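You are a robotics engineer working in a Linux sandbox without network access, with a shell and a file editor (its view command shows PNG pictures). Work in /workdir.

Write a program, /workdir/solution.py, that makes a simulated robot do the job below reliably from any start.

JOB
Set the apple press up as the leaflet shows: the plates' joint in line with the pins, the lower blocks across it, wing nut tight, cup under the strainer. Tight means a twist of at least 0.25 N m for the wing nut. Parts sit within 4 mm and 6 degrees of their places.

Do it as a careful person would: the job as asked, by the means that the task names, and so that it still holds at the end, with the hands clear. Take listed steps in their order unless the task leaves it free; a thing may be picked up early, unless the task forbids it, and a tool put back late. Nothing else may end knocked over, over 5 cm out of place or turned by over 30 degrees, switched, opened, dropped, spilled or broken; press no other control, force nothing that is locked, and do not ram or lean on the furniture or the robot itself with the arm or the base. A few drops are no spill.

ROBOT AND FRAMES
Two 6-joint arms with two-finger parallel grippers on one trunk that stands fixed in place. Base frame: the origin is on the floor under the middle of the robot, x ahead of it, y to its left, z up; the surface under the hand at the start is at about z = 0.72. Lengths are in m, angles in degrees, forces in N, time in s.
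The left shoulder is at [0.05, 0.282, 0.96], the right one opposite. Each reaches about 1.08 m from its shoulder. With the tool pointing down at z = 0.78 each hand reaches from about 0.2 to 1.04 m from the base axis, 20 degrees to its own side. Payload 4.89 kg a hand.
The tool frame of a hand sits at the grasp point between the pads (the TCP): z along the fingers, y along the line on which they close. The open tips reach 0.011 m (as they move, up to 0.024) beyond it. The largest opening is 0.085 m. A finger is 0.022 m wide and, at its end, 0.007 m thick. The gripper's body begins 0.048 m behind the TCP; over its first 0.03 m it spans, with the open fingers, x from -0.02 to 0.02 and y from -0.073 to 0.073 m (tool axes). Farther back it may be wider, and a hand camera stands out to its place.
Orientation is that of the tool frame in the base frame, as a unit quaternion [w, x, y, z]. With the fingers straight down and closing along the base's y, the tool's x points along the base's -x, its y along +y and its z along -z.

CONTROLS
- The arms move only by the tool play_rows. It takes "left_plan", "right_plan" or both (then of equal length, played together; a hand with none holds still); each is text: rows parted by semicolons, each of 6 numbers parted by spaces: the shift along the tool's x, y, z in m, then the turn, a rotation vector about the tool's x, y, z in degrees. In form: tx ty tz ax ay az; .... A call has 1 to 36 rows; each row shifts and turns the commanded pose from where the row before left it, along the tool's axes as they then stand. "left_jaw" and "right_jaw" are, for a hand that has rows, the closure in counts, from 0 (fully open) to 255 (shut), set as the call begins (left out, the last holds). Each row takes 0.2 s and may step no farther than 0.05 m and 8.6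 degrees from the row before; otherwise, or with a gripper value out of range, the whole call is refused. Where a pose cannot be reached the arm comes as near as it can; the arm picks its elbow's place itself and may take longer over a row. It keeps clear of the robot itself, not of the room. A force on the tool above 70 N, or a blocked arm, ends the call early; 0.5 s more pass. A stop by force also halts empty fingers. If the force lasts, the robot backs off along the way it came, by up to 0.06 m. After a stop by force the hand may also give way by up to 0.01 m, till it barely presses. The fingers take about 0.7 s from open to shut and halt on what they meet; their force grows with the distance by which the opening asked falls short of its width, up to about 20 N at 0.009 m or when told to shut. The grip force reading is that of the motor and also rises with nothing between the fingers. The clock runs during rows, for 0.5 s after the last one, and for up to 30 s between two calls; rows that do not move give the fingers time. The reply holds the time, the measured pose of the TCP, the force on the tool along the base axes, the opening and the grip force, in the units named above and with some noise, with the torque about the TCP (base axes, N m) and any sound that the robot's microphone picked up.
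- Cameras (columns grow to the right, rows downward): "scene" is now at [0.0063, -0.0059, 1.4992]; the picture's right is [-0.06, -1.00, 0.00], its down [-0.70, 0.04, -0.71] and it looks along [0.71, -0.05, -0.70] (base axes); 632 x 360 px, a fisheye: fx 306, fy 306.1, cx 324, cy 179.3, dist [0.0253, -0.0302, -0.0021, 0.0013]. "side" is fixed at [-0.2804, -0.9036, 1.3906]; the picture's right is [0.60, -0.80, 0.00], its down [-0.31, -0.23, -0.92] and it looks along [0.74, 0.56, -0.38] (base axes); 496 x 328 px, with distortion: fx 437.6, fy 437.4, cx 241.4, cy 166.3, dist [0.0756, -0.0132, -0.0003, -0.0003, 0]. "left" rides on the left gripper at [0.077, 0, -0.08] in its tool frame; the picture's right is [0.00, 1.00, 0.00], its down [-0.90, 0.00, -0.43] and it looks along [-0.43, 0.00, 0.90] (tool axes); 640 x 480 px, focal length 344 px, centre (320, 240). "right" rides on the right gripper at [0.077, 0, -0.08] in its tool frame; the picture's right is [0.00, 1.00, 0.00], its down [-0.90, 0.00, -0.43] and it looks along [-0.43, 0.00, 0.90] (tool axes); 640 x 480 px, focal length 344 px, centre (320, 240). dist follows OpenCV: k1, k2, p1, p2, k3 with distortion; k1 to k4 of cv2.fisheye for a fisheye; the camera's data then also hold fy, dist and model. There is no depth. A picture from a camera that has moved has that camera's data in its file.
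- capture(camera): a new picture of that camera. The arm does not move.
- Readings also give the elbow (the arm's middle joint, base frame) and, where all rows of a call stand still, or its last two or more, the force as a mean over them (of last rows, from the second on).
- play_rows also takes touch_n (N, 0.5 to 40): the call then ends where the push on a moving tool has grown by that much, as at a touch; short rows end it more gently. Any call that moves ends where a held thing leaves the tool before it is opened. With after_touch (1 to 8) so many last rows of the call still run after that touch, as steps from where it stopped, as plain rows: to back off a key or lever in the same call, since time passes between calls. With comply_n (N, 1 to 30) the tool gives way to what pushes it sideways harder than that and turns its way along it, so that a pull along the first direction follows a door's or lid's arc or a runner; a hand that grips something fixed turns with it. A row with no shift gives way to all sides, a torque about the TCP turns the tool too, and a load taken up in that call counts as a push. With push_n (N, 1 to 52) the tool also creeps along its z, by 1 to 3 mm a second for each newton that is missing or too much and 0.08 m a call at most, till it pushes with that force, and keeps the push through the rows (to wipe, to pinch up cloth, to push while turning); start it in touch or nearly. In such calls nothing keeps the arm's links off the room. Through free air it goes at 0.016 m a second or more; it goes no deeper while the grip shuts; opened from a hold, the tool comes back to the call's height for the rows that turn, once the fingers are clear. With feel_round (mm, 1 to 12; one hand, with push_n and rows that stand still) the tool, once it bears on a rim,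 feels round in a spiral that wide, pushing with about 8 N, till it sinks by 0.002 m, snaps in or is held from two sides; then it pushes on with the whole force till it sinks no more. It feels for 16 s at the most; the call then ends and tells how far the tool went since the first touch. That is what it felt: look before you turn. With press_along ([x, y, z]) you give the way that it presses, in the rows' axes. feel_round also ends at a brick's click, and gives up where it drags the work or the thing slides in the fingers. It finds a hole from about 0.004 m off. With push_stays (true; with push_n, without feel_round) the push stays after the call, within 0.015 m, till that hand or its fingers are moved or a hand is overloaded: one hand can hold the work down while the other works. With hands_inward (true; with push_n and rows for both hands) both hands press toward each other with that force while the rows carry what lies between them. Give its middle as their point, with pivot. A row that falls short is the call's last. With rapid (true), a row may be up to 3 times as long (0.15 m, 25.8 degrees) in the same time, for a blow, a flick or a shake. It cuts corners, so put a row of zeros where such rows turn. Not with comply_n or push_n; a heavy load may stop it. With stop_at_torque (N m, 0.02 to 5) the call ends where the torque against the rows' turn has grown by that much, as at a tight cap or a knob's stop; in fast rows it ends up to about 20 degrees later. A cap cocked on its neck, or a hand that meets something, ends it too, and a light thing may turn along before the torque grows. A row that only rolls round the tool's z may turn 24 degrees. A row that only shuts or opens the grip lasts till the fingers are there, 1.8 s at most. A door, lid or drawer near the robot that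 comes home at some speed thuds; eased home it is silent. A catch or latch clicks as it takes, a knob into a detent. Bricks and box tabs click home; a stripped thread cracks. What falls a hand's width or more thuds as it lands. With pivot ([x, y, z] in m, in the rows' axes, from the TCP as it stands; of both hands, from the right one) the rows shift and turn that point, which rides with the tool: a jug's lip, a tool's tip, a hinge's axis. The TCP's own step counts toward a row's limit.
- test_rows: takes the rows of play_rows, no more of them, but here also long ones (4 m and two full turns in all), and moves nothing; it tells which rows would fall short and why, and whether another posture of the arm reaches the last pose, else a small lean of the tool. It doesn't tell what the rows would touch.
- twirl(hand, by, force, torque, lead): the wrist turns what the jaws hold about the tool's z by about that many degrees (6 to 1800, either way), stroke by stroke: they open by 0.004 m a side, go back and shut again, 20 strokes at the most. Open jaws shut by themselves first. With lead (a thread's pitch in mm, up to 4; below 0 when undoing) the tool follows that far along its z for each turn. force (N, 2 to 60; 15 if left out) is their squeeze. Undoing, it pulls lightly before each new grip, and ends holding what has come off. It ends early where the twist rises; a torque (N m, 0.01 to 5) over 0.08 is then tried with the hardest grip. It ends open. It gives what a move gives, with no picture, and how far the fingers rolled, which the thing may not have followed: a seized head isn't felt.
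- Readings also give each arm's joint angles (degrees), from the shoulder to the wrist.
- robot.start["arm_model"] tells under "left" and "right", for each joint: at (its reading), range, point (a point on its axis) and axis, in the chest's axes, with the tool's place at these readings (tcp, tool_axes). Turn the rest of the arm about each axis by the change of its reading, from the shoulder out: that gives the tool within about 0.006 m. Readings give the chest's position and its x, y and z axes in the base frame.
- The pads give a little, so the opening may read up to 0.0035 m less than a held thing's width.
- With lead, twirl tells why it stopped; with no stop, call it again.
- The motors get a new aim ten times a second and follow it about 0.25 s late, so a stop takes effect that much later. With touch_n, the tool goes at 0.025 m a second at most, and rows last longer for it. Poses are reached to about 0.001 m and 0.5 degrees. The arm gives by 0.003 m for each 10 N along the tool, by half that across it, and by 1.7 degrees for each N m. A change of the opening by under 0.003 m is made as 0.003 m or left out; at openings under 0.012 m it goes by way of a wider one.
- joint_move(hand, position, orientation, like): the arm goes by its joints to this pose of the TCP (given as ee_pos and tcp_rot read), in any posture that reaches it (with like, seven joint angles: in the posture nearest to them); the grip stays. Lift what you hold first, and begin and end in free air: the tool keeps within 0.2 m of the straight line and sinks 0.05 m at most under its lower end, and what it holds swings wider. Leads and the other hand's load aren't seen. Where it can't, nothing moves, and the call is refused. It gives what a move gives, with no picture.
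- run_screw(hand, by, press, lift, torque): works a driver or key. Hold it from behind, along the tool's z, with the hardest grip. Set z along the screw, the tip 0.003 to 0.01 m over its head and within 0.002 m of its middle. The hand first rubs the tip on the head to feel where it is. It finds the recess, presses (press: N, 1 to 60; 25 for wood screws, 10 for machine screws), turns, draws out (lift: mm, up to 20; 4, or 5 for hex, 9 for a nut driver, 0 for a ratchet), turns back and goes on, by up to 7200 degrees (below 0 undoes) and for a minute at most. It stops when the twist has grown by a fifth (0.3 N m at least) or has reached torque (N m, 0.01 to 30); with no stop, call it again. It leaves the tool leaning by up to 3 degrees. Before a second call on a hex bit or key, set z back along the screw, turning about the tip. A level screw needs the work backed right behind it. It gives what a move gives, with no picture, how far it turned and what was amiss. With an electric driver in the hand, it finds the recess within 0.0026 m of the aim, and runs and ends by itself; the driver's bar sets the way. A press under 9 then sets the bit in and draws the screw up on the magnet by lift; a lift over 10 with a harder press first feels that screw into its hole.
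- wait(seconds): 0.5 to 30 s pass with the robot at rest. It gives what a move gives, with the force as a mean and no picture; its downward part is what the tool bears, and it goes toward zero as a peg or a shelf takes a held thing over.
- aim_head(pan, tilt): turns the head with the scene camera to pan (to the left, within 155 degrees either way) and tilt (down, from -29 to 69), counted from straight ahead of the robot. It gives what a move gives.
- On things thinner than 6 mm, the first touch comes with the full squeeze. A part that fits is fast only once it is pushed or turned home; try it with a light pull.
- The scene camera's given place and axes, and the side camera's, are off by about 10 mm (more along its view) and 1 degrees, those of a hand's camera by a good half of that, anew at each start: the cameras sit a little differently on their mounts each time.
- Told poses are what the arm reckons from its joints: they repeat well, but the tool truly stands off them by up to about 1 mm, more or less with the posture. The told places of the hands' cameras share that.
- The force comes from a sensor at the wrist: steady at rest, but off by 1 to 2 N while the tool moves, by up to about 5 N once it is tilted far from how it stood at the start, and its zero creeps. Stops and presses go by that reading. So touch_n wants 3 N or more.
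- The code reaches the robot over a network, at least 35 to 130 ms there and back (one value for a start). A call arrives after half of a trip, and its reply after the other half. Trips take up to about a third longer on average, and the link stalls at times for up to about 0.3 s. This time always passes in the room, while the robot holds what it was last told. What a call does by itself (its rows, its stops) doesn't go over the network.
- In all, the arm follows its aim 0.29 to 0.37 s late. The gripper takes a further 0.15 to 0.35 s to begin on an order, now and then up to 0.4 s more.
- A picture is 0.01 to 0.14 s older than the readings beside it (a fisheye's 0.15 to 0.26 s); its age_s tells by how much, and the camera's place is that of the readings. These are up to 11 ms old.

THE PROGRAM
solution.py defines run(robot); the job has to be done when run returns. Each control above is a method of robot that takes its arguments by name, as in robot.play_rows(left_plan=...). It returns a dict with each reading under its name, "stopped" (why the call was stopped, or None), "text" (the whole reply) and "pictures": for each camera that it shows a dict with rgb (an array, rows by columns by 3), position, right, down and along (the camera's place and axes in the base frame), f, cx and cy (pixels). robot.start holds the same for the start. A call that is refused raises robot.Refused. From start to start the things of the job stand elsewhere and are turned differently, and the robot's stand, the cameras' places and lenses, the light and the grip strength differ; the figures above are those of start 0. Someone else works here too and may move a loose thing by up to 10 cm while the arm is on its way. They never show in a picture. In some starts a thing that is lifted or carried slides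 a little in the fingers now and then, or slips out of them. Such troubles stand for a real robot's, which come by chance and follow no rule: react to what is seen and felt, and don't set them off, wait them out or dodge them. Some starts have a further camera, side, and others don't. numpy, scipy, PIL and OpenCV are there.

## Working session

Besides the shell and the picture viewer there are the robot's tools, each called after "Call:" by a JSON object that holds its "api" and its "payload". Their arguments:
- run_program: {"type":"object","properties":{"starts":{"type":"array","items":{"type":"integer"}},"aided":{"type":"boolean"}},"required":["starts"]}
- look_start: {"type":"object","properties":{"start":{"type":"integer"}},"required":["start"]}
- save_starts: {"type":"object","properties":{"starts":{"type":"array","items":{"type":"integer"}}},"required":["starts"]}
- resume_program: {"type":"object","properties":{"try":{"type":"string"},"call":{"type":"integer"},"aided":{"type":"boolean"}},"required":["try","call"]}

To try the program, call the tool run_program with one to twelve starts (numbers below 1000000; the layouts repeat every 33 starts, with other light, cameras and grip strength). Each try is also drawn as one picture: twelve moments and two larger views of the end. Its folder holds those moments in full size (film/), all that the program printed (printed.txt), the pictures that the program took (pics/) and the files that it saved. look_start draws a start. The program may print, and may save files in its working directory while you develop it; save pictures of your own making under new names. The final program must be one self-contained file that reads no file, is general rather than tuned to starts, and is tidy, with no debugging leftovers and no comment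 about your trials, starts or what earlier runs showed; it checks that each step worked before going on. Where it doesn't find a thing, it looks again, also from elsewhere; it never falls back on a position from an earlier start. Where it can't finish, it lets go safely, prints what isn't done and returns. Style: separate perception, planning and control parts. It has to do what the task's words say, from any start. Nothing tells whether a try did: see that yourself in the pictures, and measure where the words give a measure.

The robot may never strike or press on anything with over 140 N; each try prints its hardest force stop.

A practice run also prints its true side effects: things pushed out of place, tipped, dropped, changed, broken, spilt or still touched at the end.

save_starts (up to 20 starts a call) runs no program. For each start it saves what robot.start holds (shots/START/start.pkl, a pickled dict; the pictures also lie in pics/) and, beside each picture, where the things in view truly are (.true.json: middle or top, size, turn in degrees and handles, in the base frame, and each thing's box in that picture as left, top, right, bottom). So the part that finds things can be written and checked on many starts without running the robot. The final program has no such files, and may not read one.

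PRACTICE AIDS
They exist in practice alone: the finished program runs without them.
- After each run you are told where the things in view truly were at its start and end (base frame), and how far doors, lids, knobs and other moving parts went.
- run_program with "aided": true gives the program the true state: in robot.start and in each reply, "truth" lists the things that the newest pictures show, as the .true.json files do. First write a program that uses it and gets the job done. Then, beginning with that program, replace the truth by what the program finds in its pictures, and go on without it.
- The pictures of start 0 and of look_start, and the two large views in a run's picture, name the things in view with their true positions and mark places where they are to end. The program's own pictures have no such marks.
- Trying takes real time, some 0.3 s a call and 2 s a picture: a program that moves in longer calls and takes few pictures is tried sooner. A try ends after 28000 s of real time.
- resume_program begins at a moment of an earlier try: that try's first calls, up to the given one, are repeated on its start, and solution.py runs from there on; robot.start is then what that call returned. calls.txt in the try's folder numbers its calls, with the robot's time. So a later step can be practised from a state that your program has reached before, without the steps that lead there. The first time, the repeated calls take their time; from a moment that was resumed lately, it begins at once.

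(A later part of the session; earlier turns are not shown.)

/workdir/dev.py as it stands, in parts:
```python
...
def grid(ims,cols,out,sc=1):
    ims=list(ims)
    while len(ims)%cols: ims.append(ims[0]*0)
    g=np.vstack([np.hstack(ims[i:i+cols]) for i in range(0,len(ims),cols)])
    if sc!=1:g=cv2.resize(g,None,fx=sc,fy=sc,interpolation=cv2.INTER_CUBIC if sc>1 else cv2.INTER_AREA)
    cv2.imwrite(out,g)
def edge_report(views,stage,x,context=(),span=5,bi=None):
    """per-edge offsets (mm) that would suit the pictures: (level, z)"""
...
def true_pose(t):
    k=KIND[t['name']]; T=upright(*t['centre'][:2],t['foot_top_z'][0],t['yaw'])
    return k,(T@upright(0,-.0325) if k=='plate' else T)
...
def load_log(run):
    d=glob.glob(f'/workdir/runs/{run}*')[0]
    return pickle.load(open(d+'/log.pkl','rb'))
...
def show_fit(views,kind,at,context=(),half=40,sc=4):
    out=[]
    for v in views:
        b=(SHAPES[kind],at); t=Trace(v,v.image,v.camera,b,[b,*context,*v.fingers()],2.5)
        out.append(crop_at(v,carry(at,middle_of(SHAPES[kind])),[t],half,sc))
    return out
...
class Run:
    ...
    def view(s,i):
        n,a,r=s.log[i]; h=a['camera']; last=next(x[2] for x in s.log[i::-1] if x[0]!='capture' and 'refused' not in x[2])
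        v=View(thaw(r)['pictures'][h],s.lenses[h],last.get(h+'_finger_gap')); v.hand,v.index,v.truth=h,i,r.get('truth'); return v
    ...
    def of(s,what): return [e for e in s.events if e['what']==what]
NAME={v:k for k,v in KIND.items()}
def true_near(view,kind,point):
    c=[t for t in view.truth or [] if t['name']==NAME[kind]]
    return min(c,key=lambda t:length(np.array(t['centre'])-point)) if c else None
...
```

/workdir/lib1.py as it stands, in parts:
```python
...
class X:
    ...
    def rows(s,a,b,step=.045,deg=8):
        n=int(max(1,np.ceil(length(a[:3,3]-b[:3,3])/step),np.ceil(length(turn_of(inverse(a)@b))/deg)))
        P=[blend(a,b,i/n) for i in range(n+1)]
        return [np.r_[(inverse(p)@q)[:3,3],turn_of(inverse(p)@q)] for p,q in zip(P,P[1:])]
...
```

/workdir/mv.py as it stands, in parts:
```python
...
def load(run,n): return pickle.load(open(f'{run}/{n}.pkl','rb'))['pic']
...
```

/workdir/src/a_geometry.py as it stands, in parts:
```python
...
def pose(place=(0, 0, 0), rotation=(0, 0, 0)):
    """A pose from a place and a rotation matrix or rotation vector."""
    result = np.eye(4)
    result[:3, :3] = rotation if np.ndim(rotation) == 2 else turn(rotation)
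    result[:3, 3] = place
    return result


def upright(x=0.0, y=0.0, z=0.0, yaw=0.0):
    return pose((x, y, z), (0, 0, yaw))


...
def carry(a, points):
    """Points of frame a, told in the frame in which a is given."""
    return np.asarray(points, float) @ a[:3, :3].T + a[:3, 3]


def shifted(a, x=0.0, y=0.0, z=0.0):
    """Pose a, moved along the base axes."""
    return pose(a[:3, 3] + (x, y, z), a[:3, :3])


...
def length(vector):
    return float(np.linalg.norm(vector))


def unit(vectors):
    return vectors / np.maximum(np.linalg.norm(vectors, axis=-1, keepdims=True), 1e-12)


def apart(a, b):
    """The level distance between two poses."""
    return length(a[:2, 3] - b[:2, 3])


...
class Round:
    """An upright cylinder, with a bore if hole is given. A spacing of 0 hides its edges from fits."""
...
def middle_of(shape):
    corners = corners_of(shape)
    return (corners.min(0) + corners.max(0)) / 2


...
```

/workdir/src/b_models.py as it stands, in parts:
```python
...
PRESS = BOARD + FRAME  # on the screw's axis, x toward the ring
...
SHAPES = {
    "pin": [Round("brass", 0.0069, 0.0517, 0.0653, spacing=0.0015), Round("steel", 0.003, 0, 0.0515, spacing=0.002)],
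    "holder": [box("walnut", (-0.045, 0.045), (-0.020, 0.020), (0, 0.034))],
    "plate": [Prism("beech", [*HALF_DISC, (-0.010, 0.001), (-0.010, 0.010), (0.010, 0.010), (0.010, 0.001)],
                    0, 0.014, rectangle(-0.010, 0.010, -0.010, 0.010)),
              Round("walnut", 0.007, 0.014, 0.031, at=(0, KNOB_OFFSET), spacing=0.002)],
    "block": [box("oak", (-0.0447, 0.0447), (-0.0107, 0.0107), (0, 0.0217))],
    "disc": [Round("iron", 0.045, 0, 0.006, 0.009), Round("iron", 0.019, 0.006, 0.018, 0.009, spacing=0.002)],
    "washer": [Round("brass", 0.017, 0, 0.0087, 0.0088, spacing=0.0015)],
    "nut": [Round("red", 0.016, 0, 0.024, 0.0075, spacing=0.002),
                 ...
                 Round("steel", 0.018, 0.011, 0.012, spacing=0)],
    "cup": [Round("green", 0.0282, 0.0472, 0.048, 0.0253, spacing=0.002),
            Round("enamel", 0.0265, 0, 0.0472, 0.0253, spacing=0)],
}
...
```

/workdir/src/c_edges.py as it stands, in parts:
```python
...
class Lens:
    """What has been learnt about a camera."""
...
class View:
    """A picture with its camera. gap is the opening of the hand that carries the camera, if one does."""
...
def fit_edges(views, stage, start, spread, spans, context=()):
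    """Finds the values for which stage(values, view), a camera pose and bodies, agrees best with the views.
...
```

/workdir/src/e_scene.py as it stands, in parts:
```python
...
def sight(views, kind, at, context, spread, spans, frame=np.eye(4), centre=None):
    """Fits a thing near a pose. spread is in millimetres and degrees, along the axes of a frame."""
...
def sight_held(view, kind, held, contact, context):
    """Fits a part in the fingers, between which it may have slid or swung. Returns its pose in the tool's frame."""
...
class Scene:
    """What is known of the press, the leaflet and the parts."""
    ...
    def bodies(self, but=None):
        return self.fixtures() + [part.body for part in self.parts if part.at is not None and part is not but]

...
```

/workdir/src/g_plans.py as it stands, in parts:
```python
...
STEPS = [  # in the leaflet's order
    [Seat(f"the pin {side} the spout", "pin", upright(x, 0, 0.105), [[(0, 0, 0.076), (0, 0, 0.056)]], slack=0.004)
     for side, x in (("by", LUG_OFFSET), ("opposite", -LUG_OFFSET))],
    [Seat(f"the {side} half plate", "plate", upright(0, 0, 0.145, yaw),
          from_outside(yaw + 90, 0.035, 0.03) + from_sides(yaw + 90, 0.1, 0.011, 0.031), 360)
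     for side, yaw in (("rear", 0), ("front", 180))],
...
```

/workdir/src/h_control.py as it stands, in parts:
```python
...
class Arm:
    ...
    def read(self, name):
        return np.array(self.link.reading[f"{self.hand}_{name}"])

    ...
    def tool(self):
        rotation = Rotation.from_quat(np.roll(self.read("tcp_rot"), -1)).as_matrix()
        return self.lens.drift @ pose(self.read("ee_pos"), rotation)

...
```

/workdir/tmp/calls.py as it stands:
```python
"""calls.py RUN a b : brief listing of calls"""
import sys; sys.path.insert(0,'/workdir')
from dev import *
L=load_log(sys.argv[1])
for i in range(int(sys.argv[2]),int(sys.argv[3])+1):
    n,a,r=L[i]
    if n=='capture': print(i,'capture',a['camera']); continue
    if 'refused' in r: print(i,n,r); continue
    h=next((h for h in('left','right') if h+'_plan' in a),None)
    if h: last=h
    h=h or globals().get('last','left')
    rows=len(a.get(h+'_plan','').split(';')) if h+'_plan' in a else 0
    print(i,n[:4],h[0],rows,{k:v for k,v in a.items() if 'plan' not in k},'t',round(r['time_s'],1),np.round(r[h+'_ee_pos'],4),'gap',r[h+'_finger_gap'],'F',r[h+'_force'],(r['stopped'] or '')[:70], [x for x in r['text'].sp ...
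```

View /workdir/tmp/a.png

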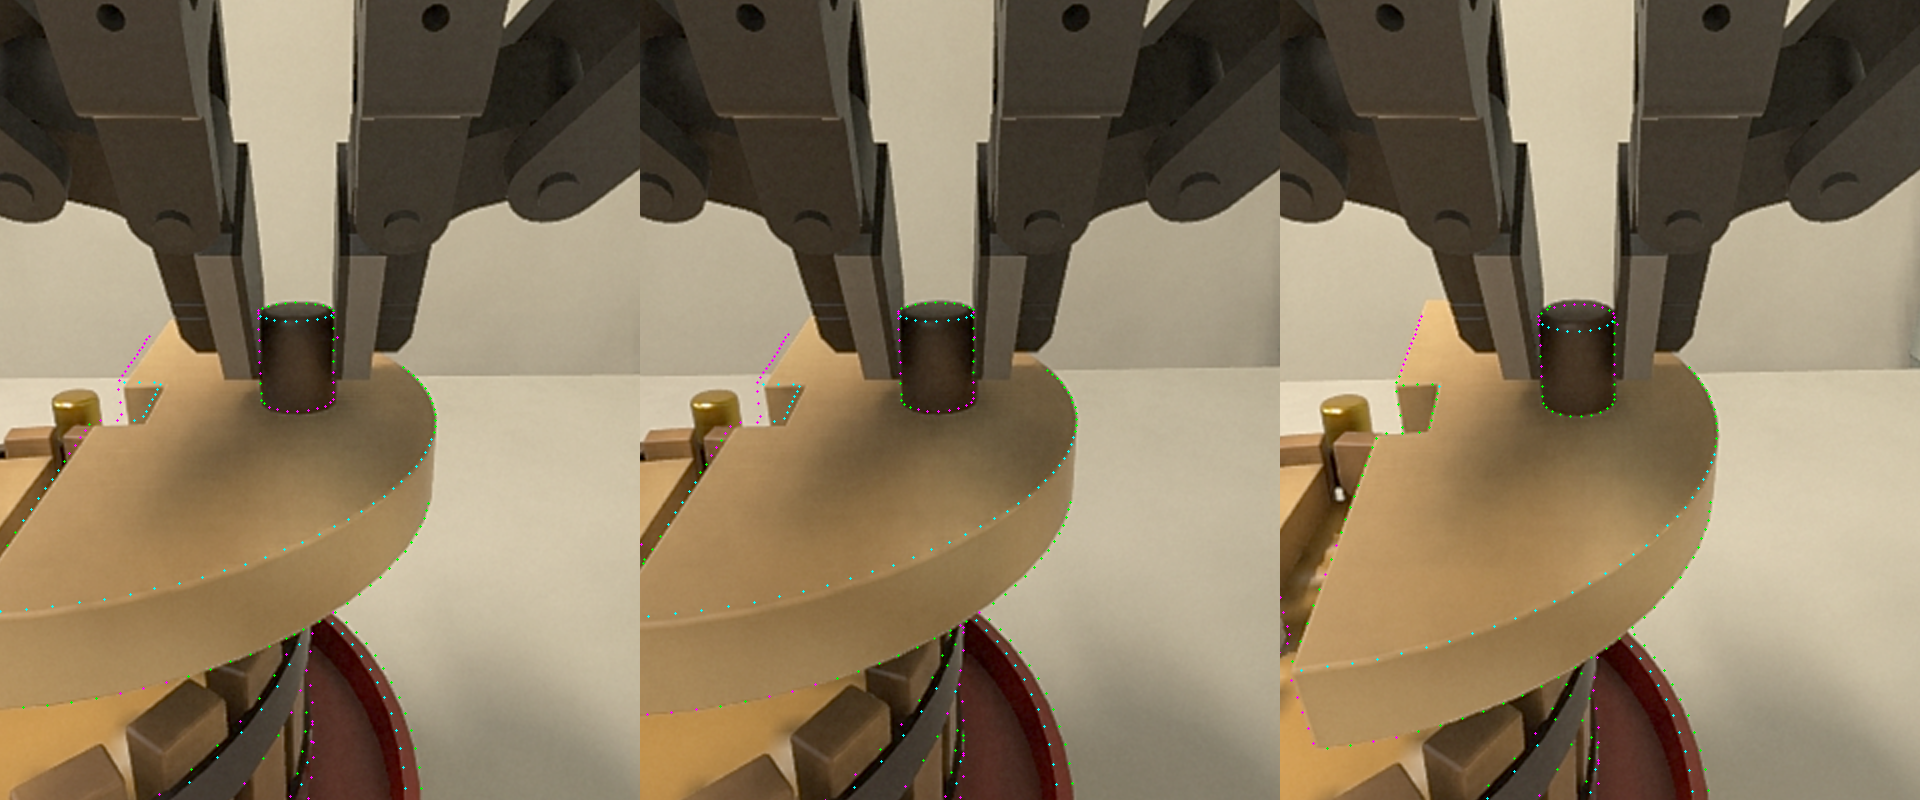

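```bash
cd /workdir && cat > tmp/e2.py <<'EOF'
import sys; sys.path.insert(0,'/workdir')
from dev import *
import os
runs=[os.path.basename(d) for d in sorted(glob.glob('/workdir/runs/022_*'))]
items=[]
for run in runs:
    R=Run(run)
    for e in R.of('sight_held'):
        v=R.view(e['index']); items.append(dict(run=run,view=v,kind=e['kind'],held=e['held'],result=e['result'],contact=e['contact'],parts=e['parts'],press=R.press,leaflet=R.leaflet,index=e['index']))
    for e in R.of('leave'):
        if 'end' in e:
            items.append(dict(run=run,view=R.view(e['end']),kind=e['kind'],goal=e['goal']@upright(yaw=-e['stroke']),parts=e['parts'],press=R.press,leaflet=R.leaflet,index=e['end'],seat=e['seat']))
for it in items:
    v=it.pop('view'); it['pic']=dict(rgb=v.rgb,position=v.given[:3,3],right=v.given[:3,0],down=v.given[:3,1],along=v.given[:3,2],f=v.focal,cx=v.middle[0]+.5,cy=v.middle[1]+.5)
    it['lens']=(v.lens.mount,v.lens.drift,v.lens.white); it['gap']=v.gap; it['truth']=v.truth; it['hand']=v.hand
pickle.dump(items,open('/workdir/tmp/items.pkl','wb')); print(len(items))
EOF
python tmp/e2.py; cat >> dev.py <<'EOF'
def load_items(name='items'):
    items=pickle.load(open(f'/workdir/tmp/{name}.pkl','rb')); seats={x.name:x for st in STEPS for x in st}
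    for it in items:
        v=it['view']=View(it['pic'],Lens(*it['lens']),it['gap']); v.truth,v.hand=it['truth'],it['hand']
        S=it['scene']=Scene(it['press']); S.leaflet=it['leaflet']
        for p,(k,at,last,seat) in zip(S.parts,it['parts']): p.at,p.last,p.seat=at,last,seats.get(seat)
    return items
EOF
python - <<'EOF'
import sys; sys.path.insert(0,'/workdir')
from dev import *
I=load_items(); ims=[]
for k in('cup','strainer','washer','disc'):
    c=[it for it in I if it['kind']==k and 'held' in it]
    for it in (c[0],c[len(c)//2],c[-1]):
        v=it['view']; ims+=show_fit([v],k,v.tool@it['held'],it['scene'].bodies(),half=105 if k in('cup','disc') else 70,sc=2 if k in('cup','disc') else 3)
grid(ims,3,'tmp/a.png')
EOF
```

```text
280
```

View /workdir/tmp/a.png

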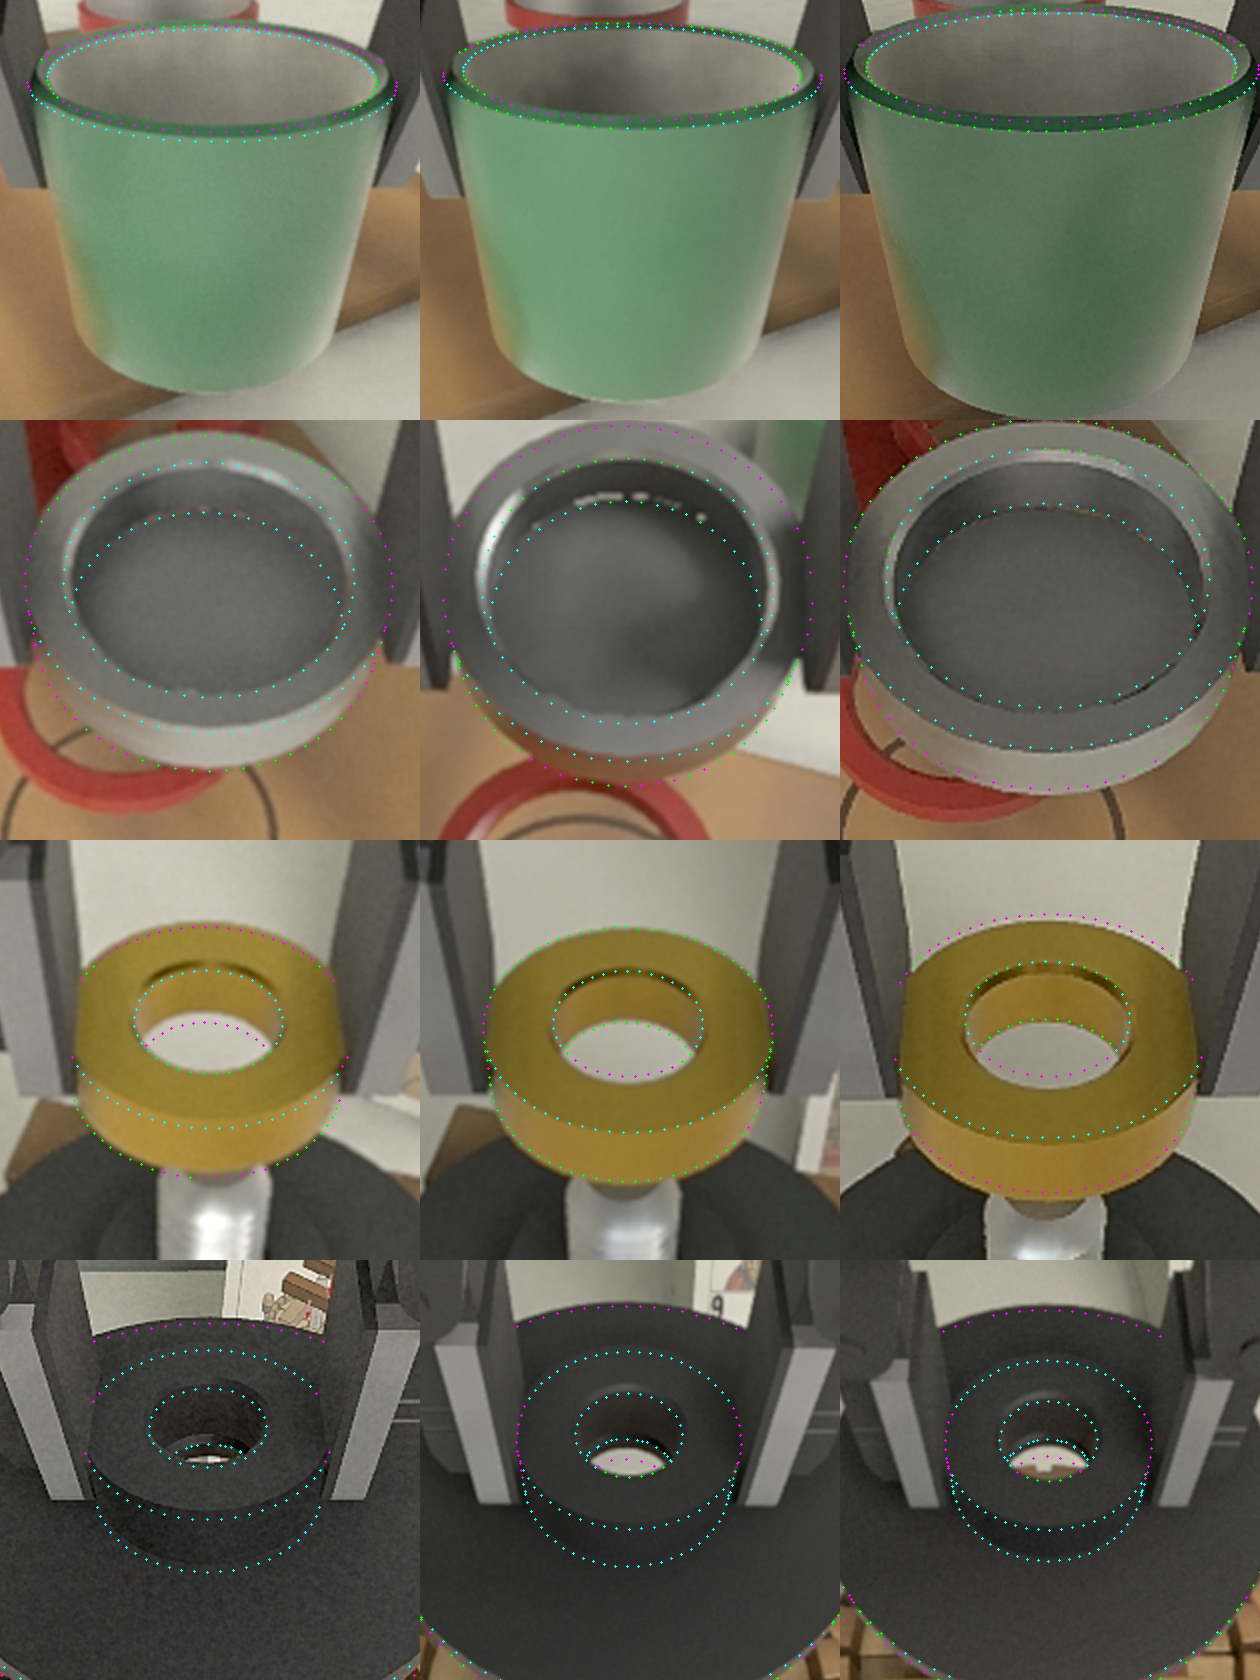

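```bash
cd /workdir && cat > tmp/e3.py <<'EOF'
import sys; sys.path.insert(0,'/workdir')
from dev import *
I=load_items()
SHAPES['cup'][1]=Round("enamel", 0.0265, 0, 0.0462, 0.0253, spacing=0.002)
SHAPES['cup'][0]=Round("green", 0.0282, 0.0462, 0.048, 0.0253, spacing=0.002)
for k in sys.argv[1:]:
    c=[it for it in I if it['kind']==k and 'held' in it]
    P={}
    for it in c:
        v=it['view']; at=v.tool@it['result']
        across=v.tool[:3,1]; ahead=unit(np.cross(across,at[:3,2])); fr=pose(rotation=np.c_[ahead,across,np.cross(ahead,across)])
        P[id(v)]=sight([v],k,at,[],(.5,.25,.2,.3,.2,3 if k=='plate' else .4),[6,4,2.5],fr,it['contact']).at
    print(k,len(c),'gap',np.round(np.median([it['gap'] for it in c]),4),[t['size'] for it in c for t in it['truth'] if t['name']==NAME[k]][0])
    edge_report([it['view'] for it in c],lambda x,v:(v.camera,[(SHAPES[k],P[id(v)])]),None,span=6)
EOF
python tmp/e3.py cup strainer washer disc nut pin plate block | awk '!/ n (1[2-9]|[2-4][0-9]) /' | cut -c1-110 | grep -v "sup 0.0"
```

```text
cup 12 gap 0.0547 [0.056, 0.055, 0.048]
0 r=25.3 z=46.2 n 509 d [0.39 0.05] sd [0.08 0.04] sup 0.43
0 r=25.3 z=48.0 n 948 d [ 0.14 -0.2 ] sd [0.04 0.02] sup 0.24
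0 r=28.2 z=46.2 n 465 d [-0.75  0.74] sd [0.1  0.06] sup 0.2
0 r=28.2 z=48.0 n 976 d [-1.37 -0.69] sd [0.04 0.02] sup 0.21
1 flank n 504 d [0.13 0.  ] sd [0.03 1.41] sup 0.21
1 r=25.3 z=46.2 n 509 d [0.39 0.05] sd [0.08 0.04] sup 0.43
1 r=26.5 z=0.0 n 442 d [-1.19  0.32] sd [0.06 0.1 ] sup 0.25
strainer 9 gap 0.0423 [0.043, 0.043, 0.021]
0 flank n 72 d [-0.12 -0.  ] sd [0.07 1.41] sup 0.38
0 r=17.0 z=12.0 n 241 d [ 0.57 -0.86] sd [0.2  0.31] sup 0.1
0 r=17.0 z=21.0 n 477 d [-0.55 -1.01] sd [0.04 0.06] sup 0.3
0 r=21.5 z=12.0 n 262 d [ 0.   -0.16] sd [0.06 0.15] sup 0.63
0 r=21.5 z=21.0 n 596 d [-0.02  0.07] sd [0.03 0.04] sup 0.47
washer 13 gap 0.0316 [0.034, 0.034, 0.009]
0 flank n 68 d [-0.17 -0.  ] sd [0.07 1.41] sup 0.4
0 r=17.0 z=0.0 n 400 d [ 0.05 -0.07] sd [0.05 0.1 ] sup 0.73
0 r=17.0 z=8.7 n 805 d [-0.11  0.24] sd [0.02 0.03] sup 0.51
0 r=8.8 z=0.0 n 181 d [0.07 0.58] sd [0.15 0.18] sup 0.78
0 r=8.8 z=8.7 n 481 d [-0.03 -0.53] sd [0.03 0.04] sup 0.49
disc 10 gap 0.0376 [0.09, 0.09, 0.018]
0 r=45.0 z=0.0 n 327 d [-0.04 -0.11] sd [0.04 0.12] sup 0.56
0 r=45.0 z=6.0 n 706 d [ 0.02 -0.  ] sd [0.02 0.04] sup 0.67
1 flank n 91 d [ 0.05 -0.  ] sd [0.07 1.41] sup 0.27
1 r=19.0 z=18.0 n 569 d [-0.01  0.07] sd [0.05 0.07] sup 0.14
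1 r=9.0 z=18.0 n 280 d [-0.1  -0.62] sd [0.06 0.08] sup 0.22
1 r=9.0 z=6.0 n 61 d [-2.02  2.33] sd [0.47 0.56] sup 0.11
nut 9 gap 0.032 [0.08, 0.032, 0.03]
0 flank n 208 d [-0.05 -0.  ] sd [0.06 1.41] sup 0.18
0 r=16.0 z=0.0 n 152 d [-0.05 -0.13] sd [0.09 0.19] sup 0.26
0 r=16.0 z=24.0 n 372 d [0.06 0.  ] sd [0.04 0.05] sup 0.38
0 r=7.5 z=24.0 n 211 d [ 0.89 -1.38] sd [0.07 0.1 ] sup 0.17
1 [27.2  4.  29. ] n 90 d [ 0.15 -1.27] sd [0.06 0.56] sup 0.4
1 [27.2 -4.  29. ] n 103 d [ 1.48 -1.97] sd [0.09 0.59] sup 0.39
2 [-27.2   4.   29. ] n 108 d [ 1.04 -1.03] sd [0.07 0.65] sup 0.15
2 [-27.2  -4.   29. ] n 108 d [ 0.09 -0.5 ] sd [0.09 0.6 ] sup 0.18
2 [-39.5   4.   18.8] vert n 84 d [2.16 0.15] sd [0.65 0.07] sup 0.17
2 [-39.5  -4.   18.8] vert n 87 d [ 1.81 -0.86] sd [0.26 0.1 ] sup 0.13
pin 23 gap 0.0144 [0.015, 0.015, 0.066]
0 flank n 414 d [-0.01 -0.  ] sd [0.03 1.41] sup 0.48
0 r=6.9 z=51.7 n 339 d [0.37 0.44] sd [0.05 0.08] sup 0.61
0 r=6.9 z=65.3 n 667 d [-0.16  0.44] sd [0.03 0.04] sup 0.39
1 flank n 1032 d [-0.04 -0.  ] sd [0.02 1.41] sup 0.7
1 r=3.0 z=0.0 n 207 d [-0.98  0.65] sd [0.09 0.21] sup 0.45
plate 29 gap 0.0148 [0.128, 0.063, 0.032]
0 [ 0. 10.  0.] n 55 d [-0.23  0.05] sd [0.21 0.17] sup 0.28
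0 [ 0. 10. 14.] n 152 d [0.09 0.19] sd [0.07 0.09] sup 0.29
0 [ 4.1 63.7 14. ] n 79 d [-0.03 -0.03] sd [0.08 0.11] sup 0.46
0 [-10.    5.5  14. ] n 66 d [-0.06 -0.24] sd [0.16 0.15] sup 0.17
0 [-10.   1.   7.] vert n 61 d [-0.33 -0.08] sd [0.12 0.14] sup 0.25
0 [-12.3  62.7  14. ] n 60 d [0.09 0.01] sd [0.09 0.14] sup 0.4
0 [-20.3  60.5   0. ] n 51 d [0.1  0.52] sd [0.25 0.56] sup 0.26
0 [-20.3  60.5  14. ] n 52 d [-0.01  0.  ] sd [0.22 0.31] sup 0.29
0 [-28.   57.4   0. ] n 51 d [-0.47  0.3 ] sd [0.51 0.8 ] sup 0.11
0 [-28.   57.4  14. ] n 55 d [-0.07 -0.04] sd [0.16 0.18] sup 0.33
0 [-35.2  53.3  14. ] n 63 d [-0.02 -0.05] sd [0.11 0.11] sup 0.35
0 [-37.   1.   0.] n 144 d [0.11 0.09] sd [0.14 0.19] sup 0.14
0 [-37.   1.  14.] n 378 d [-0.01 -0.13] sd [0.05 0.05] sup 0.26
0 [-4.1 63.7 14. ] n 81 d [-0.03 -0.04] sd [0.08 0.1 ] sup 0.49
0 [-41.8  48.3   0. ] n 51 d [1.56 1.09] sd [0.35 0.37] sup 0.12
0 [-41.8  48.3  14. ] n 75 d [0.06 0.02] sd [0.1  0.11] sup 0.3
0 [-47.7  42.5   0. ] n 51 d [1.77 1.15] sd [0.23 0.35] sup 0.14
0 [-47.7  42.5  14. ] n 75 d [0.04 0.01] sd [0.09 0.1 ] sup 0.34
0 [-52.8  36.   14. ] n 77 d [0.14 0.03] sd [0.08 0.09] sup 0.41
0 [-57.   28.9  14. ] n 76 d [0.06 0.05] sd [0.07 0.08] sup 0.46
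0 [-60.2  21.3  14. ] n 74 d [0.05 0.08] sd [0.07 0.08] sup 0.47
0 [-62.5  13.3  14. ] n 71 d [0.07 0.06] sd [0.08 0.07] sup 0.38
0 [-63.7   5.1  14. ] n 67 d [0.06 0.03] sd [0.08 0.08] sup 0.34
0 [-64.   1.   7.] vert n 80 d [-0.11  0.01] sd [0.14 0.15] sup 0.44
0 [10.   5.5 14. ] n 61 d [-0.36 -0.13] sd [0.11 0.14] sup 0.25
0 [10.  1.  7.] vert n 67 d [ 0.3  -0.32] sd [0.09 0.13] sup 0.36
0 [12.3 62.7 14. ] n 65 d [0.04 0.1 ] sd [0.08 0.14] sup 0.44
0 [20.3 60.5 14. ] n 56 d [0.14 0.01] sd [0.11 0.16] sup 0.32
0 [35.2 53.3 14. ] n 52 d [0.01 0.03] sd [0.11 0.12] sup 0.35
0 [37.  1.  0.] n 144 d [-0.11 -0.01] sd [0.18 0.13] sup 0.18
0 [37.  1. 14.] n 281 d [ 0.04 -0.33] sd [0.04 0.06] sup 0.25
0 [41.8 48.3 14. ] n 63 d [-0.05  0.07] sd [0.1  0.12] sup 0.38
0 [47.7 42.5 14. ] n 63 d [-0.04  0.05] sd [0.1  0.14] sup 0.38
0 [52.8 36.  14. ] n 64 d [ 0.26 -0.28] sd [0.09 0.12] sup 0.48
0 [57.  28.9 14. ] n 66 d [ 0.06 -0.03] sd [0.11 0.13] sup 0.4
0 [60.2 21.3 14. ] n 64 d [ 0.04 -0.01] sd [0.1  0.13] sup 0.38
0 [62.5 13.3 14. ] n 55 d [ 0.39 -0.38] sd [0.12 0.13] sup 0.39
0 [64.  1.  7.] vert n 60 d [-0.02 -0.13] sd [0.16 0.16] sup 0.28
1 flank n 464 d [0.09 0.  ] sd [0.03 1.41] sup 0.32
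1 r=7.0 z=14.0 n 326 d [0.25 0.11] sd [0.05 0.07] sup 0.47
1 r=7.0 z=31.0 n 628 d [-0.48  1.06] sd [0.05 0.04] sup 0.25
block 43 gap 0.022 [0.09, 0.022, 0.022]
0 [  0.  -10.7  21.7] n 1079 d [ 0.03 -0.13] sd [0.08 0.39] sup 0.37
0 [ 0.  10.7 21.7] n 1066 d [ 0.03 -0.14] sd [0.05 0.3 ] sup 0.41
0 [-44.7   0.    0. ] n 287 d [-0.35 -0.16] sd [0.22 0.15] sup 0.1
0 [-44.7   0.   21.7] n 301 d [-0.48 -0.27] sd [0.2  0.15] sup 0.14
0 [-44.7  10.7  10.8] vert n 287 d [-0.16  0.04] sd [0.74 0.09] sup 0.33
0 [-44.7 -10.7  10.8] vert n 287 d [-0.15 -0.02] sd [0.83 0.14] sup 0.28
0 [44.7 -0.  21.7] n 140 d [ 0.14 -0.05] sd [0.2  0.11] sup 0.46
```

```bash
cd /workdir && python - <<'EOF'
s=open('src/b_models.py').read()
s=s.replace('''[Round("brass", 0.0069, 0.0517, 0.0653, spacing=0.0015), Round("steel", 0.003, 0, 0.0515, spacing=0.002)]''','''[Round("brass", 0.0069, 0.0517, 0.0656, spacing=0.0015), Round("steel", 0.003, 0.0012, 0.0515, spacing=0.002)]''')
s=s.replace('Round("walnut", 0.007, 0.014, 0.031, at','Round("walnut", 0.007, 0.014, 0.0316, at')
s=s.replace('Round("brass", 0.017, 0, 0.0087, 0.0088, spacing=0.0015)','Round("brass", 0.017, 0, 0.0089, 0.0088, spacing=0.0015)')
s=s.replace('''[Round("green", 0.0282, 0.0472, 0.048, 0.0253, spacing=0.002),
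            Round("enamel", 0.0265, 0, 0.0472, 0.0253, spacing=0)]''','''[Round("green", 0.0277, 0.0465, 0.0474, 0.0255, spacing=0.002),
            Round("enamel", 0.0266, 0.0012, 0.0465, 0.0255)]''')
open('src/b_models.py','w').write(s)
EOF
cat > tmp/e4.py <<'EOF'
import sys; sys.path.insert(0,'/workdir'); sys.path.insert(0,'/workdir/tmp')
from dev import *
import io,contextlib
I=load_items(); rows={}
for it in I:
    if 'held' not in it or 'start22' in it['run']: continue
    v,S,k=it['view'],it['scene'],it['kind']; p=S.press
    T=upright(round((p[0,3]-.0375)/.05)*.05+.0375,round((p[1,3]+.005)/.05)*.05-.005,.72,-90)
    with contextlib.redirect_stdout(io.StringIO()): est=v.tool@sight_held(v,k,it['held'],it['contact'],S.bodies())
    if apart(est,p)>.25: continue
    c=carry(est,middle_of(SHAPES[k])); t=true_near(v,k,c)
    if t is None or length(np.array(t['centre'])-c)>.02: continue
    d=np.array(t['centre'])-c
    fit=fit_edges([v],lambda x,v:(v.camera,[(PRESS,shifted(p,*(x/1000)))]),np.zeros(3),(.8,.8,.6),[5,3,2],[(SHAPES[k],est),*S.bodies()[1:]])
    g=(d-(T-p)[:3,3])*1e3; l=g+fit.values
    rows.setdefault(k,[]).append(np.r_[g,l,fit.support,fit.points])
for k,r in rows.items():
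    r=np.array(r); print(k,len(r),'mean',r.mean(0).round(2),'\n     rms',np.sqrt((r[:,:6]**2).mean(0)).round(2),'max',np.abs(r[:,:6]).max(0).round(1))
EOF
python tmp/e4.py
```

```text
pin 21 mean [ -0.31  -0.18   0.53  -0.53  -0.17   0.19   0.56 365.19] 
     rms [0.55 0.86 1.08 0.66 0.9  0.98] max [1.1 2.5 1.9 1.3 2.2 1.8]
plate 27 mean [ -0.29   0.34   1.19  -0.49   0.08   1.05   0.63 238.  ] 
     rms [0.61 0.65 1.42 0.7  0.45 1.32] max [1.5 1.4 2.6 1.4 1.  2.8]
block 36 mean [ -0.03   0.33   0.09  -0.38  -0.05   0.11   0.56 323.58] 
     rms [0.46 0.62 0.61 0.57 0.51 0.61] max [1.  1.3 1.9 1.4 1.1 2. ]
disc 9 mean [  0.05  -0.23   0.17  -0.19  -0.11  -0.22   0.72 318.  ] 
     rms [0.29 0.33 0.45 0.33 0.25 0.41] max [0.5 0.6 0.8 0.6 0.4 0.6]
washer 12 mean [ -0.02   0.51   0.32  -0.35   0.1   -0.     0.68 309.67] 
     rms [0.34 0.68 0.66 0.45 0.32 0.51] max [0.7 1.2 1.6 0.7 0.5 1.1]
nut 8 mean [ -0.1    0.23   1.06  -0.41  -0.1    0.88   0.63 238.5 ] 
     rms [0.55 0.65 1.28 0.7  0.35 1.06] max [1.  1.5 2.3 1.2 0.8 1.8]
strainer 8 mean [  0.08   0.85  -0.17  -0.16   1.19  -0.17   0.64 227.12] 
     rms [0.53 0.91 0.47 0.49 1.22 0.45] max [0.8 1.4 0.9 0.9 1.5 0.9]
cup 8 mean [ -1.87  -2.14   0.03  -2.07  -1.58   0.48   0.63 202.88] 
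     rms [1.93 2.18 0.52 2.12 1.61 0.62] max [2.5 2.6 0.8 2.7 2.  1. ]
```

```bash
cd /workdir && cat > tmp/slips.py <<'EOF'
import sys; sys.path.insert(0,'/workdir')
from dev import *
import os
for d in sorted(sum((glob.glob(f'/workdir/runs/{p}*') for p in sys.argv[1:]),[])):
    if not os.path.exists(d+'/events.pkl'): continue
    R=Run(os.path.basename(d)); L=R.log
    for i,(n,a,r) in enumerate(L):
        if 'left the tool' in (r.get('stopped') or '') or any(f'[{i}] Trying again: the part has slipped' in l for l in open(d+'/debug.txt')):
            e=[e for e in R.of('take') if e['call']<i][-1]; h=e['hand']; g=L[e['end']][2]
            print(R.name,i,e['kind'],'calls after grip',i-e['end'],'dt',round(r['time_s']-g['time_s'],1),'moved',(np.array(r[h+'_ee_pos'])-g[h+'_ee_pos']).round(3),'rows',len(a[h+'_plan'].split(';')),(r['stopped'] or '')[:90],'| gap',r[h+'_finger_gap'], 'gripF',g[h+'_grip_force'])
EOF
python tmp/slips.py 021 022; python - <<'EOF'
import sys; sys.path.insert(0,'/workdir')
from dev import *
L=load_log('022_start27'); print(L[67][2]['text'])
EOF
```

```text
021_start1 164 block calls after grip 2 dt 3.0 moved [0.017 0.052 0.061] rows 28 stopped in row 6 (right hand): the held thing left the tool; the commanded pose is now the | gap 0.0 gripF 22.5
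021_start1 165 block calls after grip 3 dt 4.6 moved [0.017 0.052 0.085] rows 3  | gap 0.0 gripF 22.5
time_s: 181.0
left_ee_pos: [0.8376, 0.0357, 0.9859]
left_tcp_rot: [0.123, 0.696, 0.697, -0.12]
left_force: [0.2, -0.1, -0.6]
left_wrist_torque: [-0.04, 0.05, -0.03]
left_finger_gap: 0.0
left_grip_force: 20.5
left_joint angles: [12.0, 51.1, 0.0, 42.0, 97.8, 70.7, -77.0]
left_elbow: [0.3821, 0.3439, 1.2269]
right_ee_pos: [0.312, -0.661, 1.1102]
right_tcp_rot: [-0.001, 0.542, 0.84, 0.0]
right_force: [-0.2, 0.6, -0.1]
right_wrist_torque: [-0.1, -0.04, 0.0]
right_finger_gap: 0.0853
right_grip_force: 0.0
right_joint angles: [-66.2, -23.5, 0.0, 113.1, 89.5, 90.1, -0.5]
right_elbow: [-0.0021, -0.2621, 1.3499]
left joints allow a turn about the tool's z of: [90.0, -250.0]
chest position: [-0.0, -0.0001, 0.9599]
chest axes: [[1.0, -0.0001, 0.0], [0.0001, 1.0, 0.0001], [0.0, -0.0001, 1.0]]
head pan, tilt: [-6.2, 43.5]
heard: thud
stopped in row 22 (left hand): the held thing left the tool; the commanded pose is now the measured oneTraceback (most recent call last):
  File "/workdir/tmp/slips.py", line 10, in <module>
    print(R.name,i,e['kind'],'calls after grip',i-e['end'],'dt',round(r['time_s']-g['time_s'],1),'moved',(np.array(r[h+'_ee_pos'])-g[h+'_ee_pos']).round(3),'rows',len(a[h+'_plan'].split(';')),(r['stopped'] or '')[:90],'| gap',r[h+'_finger_gap'], 'gripF',g[h+'_grip_force'])
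                                                                      ~^^^^^^^^^^
KeyError: 'time_s'
```

```bash
cd /workdir && sed -i "s/g=L\[e\['end'\]\]\[2\]/g=L[e['end']][2] if 'end' in e else None\n            if g is None or 'time_s' not in r or 'time_s' not in g: continue/" tmp/slips.py && sed -i "s/if 'left the tool' in (r.get('stopped') or '') or any.*$/if 'left the tool' in (r.get('stopped') or ''):/" tmp/slips.py && python tmp/slips.py 021 022 | cut -c1-150; python tmp/calls.py 022_start27 60 67 | cut -c1-150; grep -c . runs/022_start*/debug.txt | head -0; grep -h "held" runs/022_start{2,9,27}/debug.txt | cut -c1-150
```

```text
021_start1 164 block calls after grip 2 dt 3.0 moved [0.017 0.052 0.061] rows 28 stopped in row 6 (right hand): the held thing left the tool; the comm
022_start27 67 pin calls after grip 2 dt 6.3 moved [ 0.115 -0.284  0.177] rows 23 stopped in row 22 (left hand): the held thing left the tool; the com
022_start9 151 block calls after grip 1 dt 1.4 moved [-0.    0.    0.04] rows 3 stopped in row 3 (left hand): the held thing left the tool; the comman
022_start9 276 disc calls after grip 2 dt 2.9 moved [ 0.006 -0.027  0.062] rows 36 stopped in row 4 (left hand): the held thing left the tool; the com
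022_start9 320 washer calls after grip 1 dt 1.6 moved [-0.    0.    0.04] rows 3 stopped in row 3 (right hand): the held thing left the tool; the comm
60 wait l 0 {'seconds': 0.5} t 167.0 [0.7235 0.3211 0.8549] gap 0.028 F [-0.8, 0.6, -0.1]  []
61 play l 1 {} t 167.9 [0.7224 0.3204 0.8529] gap 0.028 F [-0.7, 0.3, 0.2]  []
62 wait l 0 {'seconds': 0.5} t 169.0 [0.7224 0.3205 0.8529] gap 0.028 F [-0.8, 0.3, 0.3]  []
63 play l 1 {} t 170.0 [0.7223 0.3206 0.8489] gap 0.028 F [-0.6, 0.2, 0.5]  []
64 play l 11 {'touch_n': 5.0} t 172.9 [0.723  0.3202 0.809 ] gap 0.028 F [-0.4, 0.0, 0.4]  []
65 play l 3 {'left_jaw': 255} t 174.7 [0.723  0.3202 0.809 ] gap 0.0145 F [-0.2, 0.3, 0.4]  []
66 play l 3 {} t 176.0 [0.723  0.3203 0.8488] gap 0.0145 F [-0.6, 0.0, -0.7]  []
67 play l 23 {} t 181.0 [0.8376 0.0357 0.9859] gap 0.0 F [0.2, -0.1, -0.6] stopped in row 22 (left hand): the held thing left the tool; the comma ['he
[64] held pin [(0.54, [0.1, -0.9, 0.0], [-0.6, 0.0, -0.0]), (0.65, [-0.8, -1.1, 1.2], [-1.0, 1.2, 0.0])]
[92] held pin [(0.54, [0.1, -0.9, 0.0], [-0.7, 0.0, 0.0]), (0.64, [1.8, -1.4, 0.3], [-1.2, -1.9, -0.0])]
[115] held plate [(0.63, [-0.1, -0.5, -0.2], [0.0, 0.2, 0.0]), (0.65, [-0.1, -0.4, -0.3], [-0.2, 0.2, 0.0])]
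[138] held plate [(0.58, [1.1, 0.1, -0.1], [0.2, -0.1, 1.6]), (0.69, [1.6, 0.2, -1.8], [1.6, 0.4, 1.6])]
[161] held block [(0.54, [0.2, -0.1, 0.0], [-0.0, -0.0, -0.2]), (0.55, [0.3, -0.1, 0.2], [-0.0, 0.3, -0.2])]
[186] held block [(0.31, [-0.0, -0.1, -0.0], [0.0, 0.0, -0.2]), (0.57, [-0.4, 0.1, -1.8], [0.0, 3.4, 0.0])]
[209] held block [(0.59, [-0.1, 0.3, -0.0], [-0.0, -0.0, -0.4]), (0.61, [-0.1, 0.2, 1.0], [-0.0, 2.4, -0.2])]
[234] held block [(0.51, [0.1, 0.1, -0.0], [0.0, 0.0, -0.1]), (0.59, [-1.1, 0.0, -1.8], [0.0, 4.2, -0.1])]
[277] held disc [(0.61, [-0.0, 0.0, 0.1], [0.0, -0.1, -0.0]), (0.65, [-0.2, 0.0, 0.7], [0.1, -0.0, 0.0])]
[327] held washer [(0.78, [0.0, 0.0, 0.0], [0.0, -0.0, -0.0]), (0.87, [1.1, 0.0, -1.0], [0.0, -2.3, 0.0])]
[350] held nut [(0.44, [-0.5, -0.0, -0.0], [0.0, -0.0, -0.7]), (0.45, [-0.7, -0.0, -0.0], [0.1, 0.1, -0.7])]
    held = self.take(plan)
[59] held pin [(0.52, [0.3, -0.5, 0.0], [-0.3, -0.0, 0.0]), (0.63, [-0.1, -0.6, 1.1], [-0.5, 0.7, 0.0])]
[82] held pin [(0.39, [0.1, -1.2, 0.0], [-0.7, 0.0, -0.0]), (0.6, [1.4, -1.6, 2.3], [-1.4, -1.4, -0.0])]
[105] held plate [(0.48, [0.1, -0.1, 0.1], [-0.0, -0.3, -0.4]), (0.54, [-0.2, -0.6, 1.2], [-0.3, 0.1, -0.2])]
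[131] held plate [(0.27, [2.4, -0.2, 0.2], [-0.2, 0.0, 3.3]), (0.58, [0.6, -0.2, 1.7], [0.0, 0.1, 0.1])]
[176] held block [(0.52, [-0.2, 0.1, -0.0], [-0.0, 0.0, 0.4]), (0.54, [-0.7, 0.1, 0.1], [-0.0, 0.4, 0.3])]
[201] held block [(0.52, [0.1, -0.0, 0.0], [-0.0, -0.0, -0.2]), (0.52, [-0.1, -0.0, 0.2], [-0.0, 0.1, -0.2])]
[224] held block [(0.47, [-0.2, -0.2, -0.0], [-0.0, 0.0, -0.2]), (0.63, [-1.4, 0.0, -2.1], [-0.0, 4.1, 0.0])]
[249] held block [(0.55, [-0.2, 0.2, -0.0], [-0.0, 0.0, 0.3]), (0.62, [-1.1, 0.2, 0.1], [-0.0, 0.7, 0.3])]
[295] held disc [(0.36, [0.1, -0.0, 0.0], [0.0, 0.0, -0.0]), (0.59, [-0.3, -0.1, 1.8], [-0.1, -0.3, -0.0])]
[357] held washer [(0.76, [-0.9, 0.0, -0.1], [0.0, -0.0, -0.0]), (0.85, [-0.1, -0.0, -1.0], [-0.0, -2.2, -0.0])]
[387] held nut [(0.37, [0.4, 0.0, 0.0], [-0.1, 0.0, 0.8]), (0.45, [-0.2, -0.0, 1.6], [-0.2, 0.0, 0.7])]
[436] held strainer [(0.66, [-0.5, 0.0, 0.0], [-0.0, -0.0, -0.0]), (0.67, [-0.7, 0.0, 0.3], [0.0, -0.2, 0.0])]
[459] held cup [(0.28, [0.0, -0.0, 0.1], [0.1, -0.0, -0.0]), (0.5, [0.9, 0.1, 0.5], [0.1, -1.1, 0.0])]
[85] held pin [(0.64, [0.5, -1.2, 0.1], [-0.7, -0.0, 0.0]), (0.66, [-5.0, -1.2, 1.1], [-0.8, 4.7, 0.0])]
```

```bash
cd /workdir && python tmp/calls.py 022_start2 302 308 | cut -c1-190;  python tmp/calls.py 022_start2 417 422 | cut -c1-190; python tmp/calls.py 022_start2 254 258 | cut -c1-190; python - <<'EOF'
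import sys; sys.path.insert(0,'/workdir')
from dev import *
R=Run('022_start2'); ims=[]
for i in (384,395,405,414,430):
    v=R.view(i); t=true_near(v,'strainer',np.array([.7,-.5,.73])); k,T=true_pose(t)
    s=sight([v],'strainer',T,[],Scene.ON_TABLE,[9,5,2.5]); print(i,t['centre'],t['tilt'],round(s.support,2),round(s.colour,2),((s.at-T)[:3,3]*1e3).round(1))
    ims+=show_fit([v],'strainer',s.at,half=60,sc=3)
R=Run('022_start29')
for i in (356,365,375):
    if R.log[i][0]!='capture': continue
    v=R.view(i); t=true_near(v,'strainer',np.array([.7,-.5,.73])); k,T=true_pose(t)
    s=sight([v],'strainer',T,[],Scene.ON_TABLE,[9,5,2.5]); print(i,t['centre'],t['tilt'],round(s.support,2),round(s.colour,2),((s.at-T)[:3,3]*1e3).round(1))
    ims+=show_fit([v],'strainer',s.at,half=60,sc=3)
grid(ims,4,'tmp/a.png')
EOF
```

```text
302 play r 1 {} t 589.7 [ 0.8366 -0.0553  0.9996] gap 0.0337 F [0.6, -0.8, 0.7]  []
303 play r 9 {'touch_n': 5.0} t 592.3 [ 0.8363 -0.055   0.9681] gap 0.0337 F [0.7, -0.4, 2.0] stopped in row 9 (right hand): the force on the tool changed by as muc []
304 play r 2 {'right_jaw': 133} t 593.8 [ 0.8363 -0.055   0.9681] gap 0.0408 F [0.7, -0.4, 1.1]  []
305 play r 4 {} t 595.3 [ 0.827  -0.0582  1.0222] gap 0.0408 F [0.1, -0.7, 0.7]  []
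306 wait r 0 {'seconds': 0.5} t 596.4 [ 0.827  -0.0582  1.0221] gap 0.0408 F [-0.1, -0.6, 0.8]  []
307 capture right
308 play r 27 {'right_jaw': 120} t 603.6 [ 0.9125 -0.4836  0.8212] gap 0.0449 F [0.0, 0.0, 1.4]  []
417 play r 9 {} t 835.4 [ 0.8003 -0.2766  0.808 ] gap 0.0626 F [-0.4, -0.8, 1.7]  []
418 wait r 0 {'seconds': 0.5} t 836.5 [ 0.8004 -0.2763  0.8079] gap 0.0626 F [-0.4, -0.8, 1.7]  []
419 capture right
420 play r 4 {'touch_n': 8} t 838.5 [ 0.8    -0.2763  0.8398] gap 0.0626 F [-0.4, -1.0, 1.3]  []
421 play r 32 {'right_jaw': 0} t 846.4 [ 0.3111 -0.662   1.1078] gap 0.0853 F [0.1, -0.3, 0.5]  []
422 wait r 0 {'seconds': 0.5} t 847.4 [ 0.3111 -0.6621  1.1078] gap 0.0853 F [0.3, -0.2, 0.6]  []
254 play r 2 {'right_jaw': 0} t 503.8 [ 0.3122 -0.6622  1.1091] gap 0.0853 F [0.7, -0.2, 0.2]  []
255 play l 35 {'left_jaw': 102} t 512.2 [0.9663 0.2053 0.8218] gap 0.0513 F [0.1, -0.1, 0.1]  []
256 wait l 0 {'seconds': 0.5} t 513.2 [0.9664 0.2054 0.822 ] gap 0.0513 F [0.0, -0.3, 0.1]  []
257 capture left
258 play l 1 {} t 514.6 [0.9664 0.2055 0.7972] gap 0.0513 F [0.1, -0.2, 0.6]  []Traceback (most recent call last):
  File "<stdin>", line 5, in <module>
  File "/workdir/dev.py", line 161, in view
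    n,a,r=s.log[i]; h=a['camera']; last=next(x[2] for x in s.log[i::-1] if x[0]!='capture' and 'refused' not in x[2])
                      ~^^^^^^^^^^
KeyError: 'camera'
```

```bash
cd /workdir && sed -i "s#glob.glob(f'/workdir/runs/{run}\*')\[0\]#sorted(glob.glob(f'/workdir/runs/{run}*'))[0]#g" dev.py && python tmp/slips.py 022_start2 | cut -c1-150;  python tmp/calls.py 022_start2 254 258 | cut -c1-190; python - <<'EOF'
import sys; sys.path.insert(0,'/workdir')
from dev import *
ims=[]
for run,idx in (('022_start2',(384,395,405,414,430)),('022_start29',(356,365,375))):
  R=Run(run)
  for i in idx:
    if R.log[i][0]!='capture': continue
    v=R.view(i); t=true_near(v,'strainer',np.array([.7,-.5,.73])); k,T=true_pose(t)
    s=sight([v],'strainer',T,[],Scene.ON_TABLE,[9,5,2.5]); print(i,t['centre'],t['tilt'],round(s.support,2),round(s.colour,2),((s.at-T)[:3,3]*1e3).round(1))
    ims+=show_fit([v],'strainer',s.at,half=60,sc=3)
grid(ims,4,'tmp/a.png')
EOF
```

```text
022_start2 306 washer calls after grip 2 dt 3.5 moved [0.039 0.07  0.059] rows 31 stopped in row 8 (right hand): the held thing left the tool; the com
022_start2 420 strainer calls after grip 1 dt 1.4 moved [-0.     0.     0.041] rows 3 stopped in row 3 (right hand): the held thing left the tool; the
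022_start27 67 pin calls after grip 2 dt 6.3 moved [ 0.115 -0.284  0.177] rows 23 stopped in row 22 (left hand): the held thing left the tool; the com
254 play l 1 {} t 524.0 [0.8387 0.4602 0.7895] gap 0.0507 F [-0.2, 1.2, 1.6]  []
255 play l 11 {'touch_n': 5.0} t 527.0 [0.8387 0.4602 0.7501] gap 0.0507 F [0.1, 1.2, 1.7]  []
256 play l 3 {'left_jaw': 255} t 528.9 [0.8387 0.4602 0.7503] gap 0.0 F [-0.1, 1.3, 1.9]  []
257 play l 2 {'left_jaw': 102} t 530.9 [0.8387 0.4602 0.7503] gap 0.0513 F [-0.2, 1.2, 1.8]  []
258 play l 4 {} t 532.4 [0.8387 0.4604 0.8197] gap 0.0513 F [0.0, 1.5, 0.9]  []
384 [0.717, -0.492, 0.73] 0 0.24 0.98 [0.1 0.3 0.1]
395 [0.717, -0.492, 0.73] 0 0.49 0.96 [0.4 0.5 0.1]
405 [0.717, -0.492, 0.73] 0 0.61 0.96 [0.3 0.4 0.1]
414 [0.717, -0.492, 0.73] 0 0.52 0.96 [0.2 0.4 0.1]
430 [0.713, -0.505, 0.73] 0 0.28 0.97 [-0.4  0.9  0.1]
356 [0.816, -0.453, 0.73] 0 0.31 0.97 [-0.  -0.2  0.1]
365 [0.816, -0.453, 0.73] 0 0.29 0.98 [0.2 0.  0.1]
```

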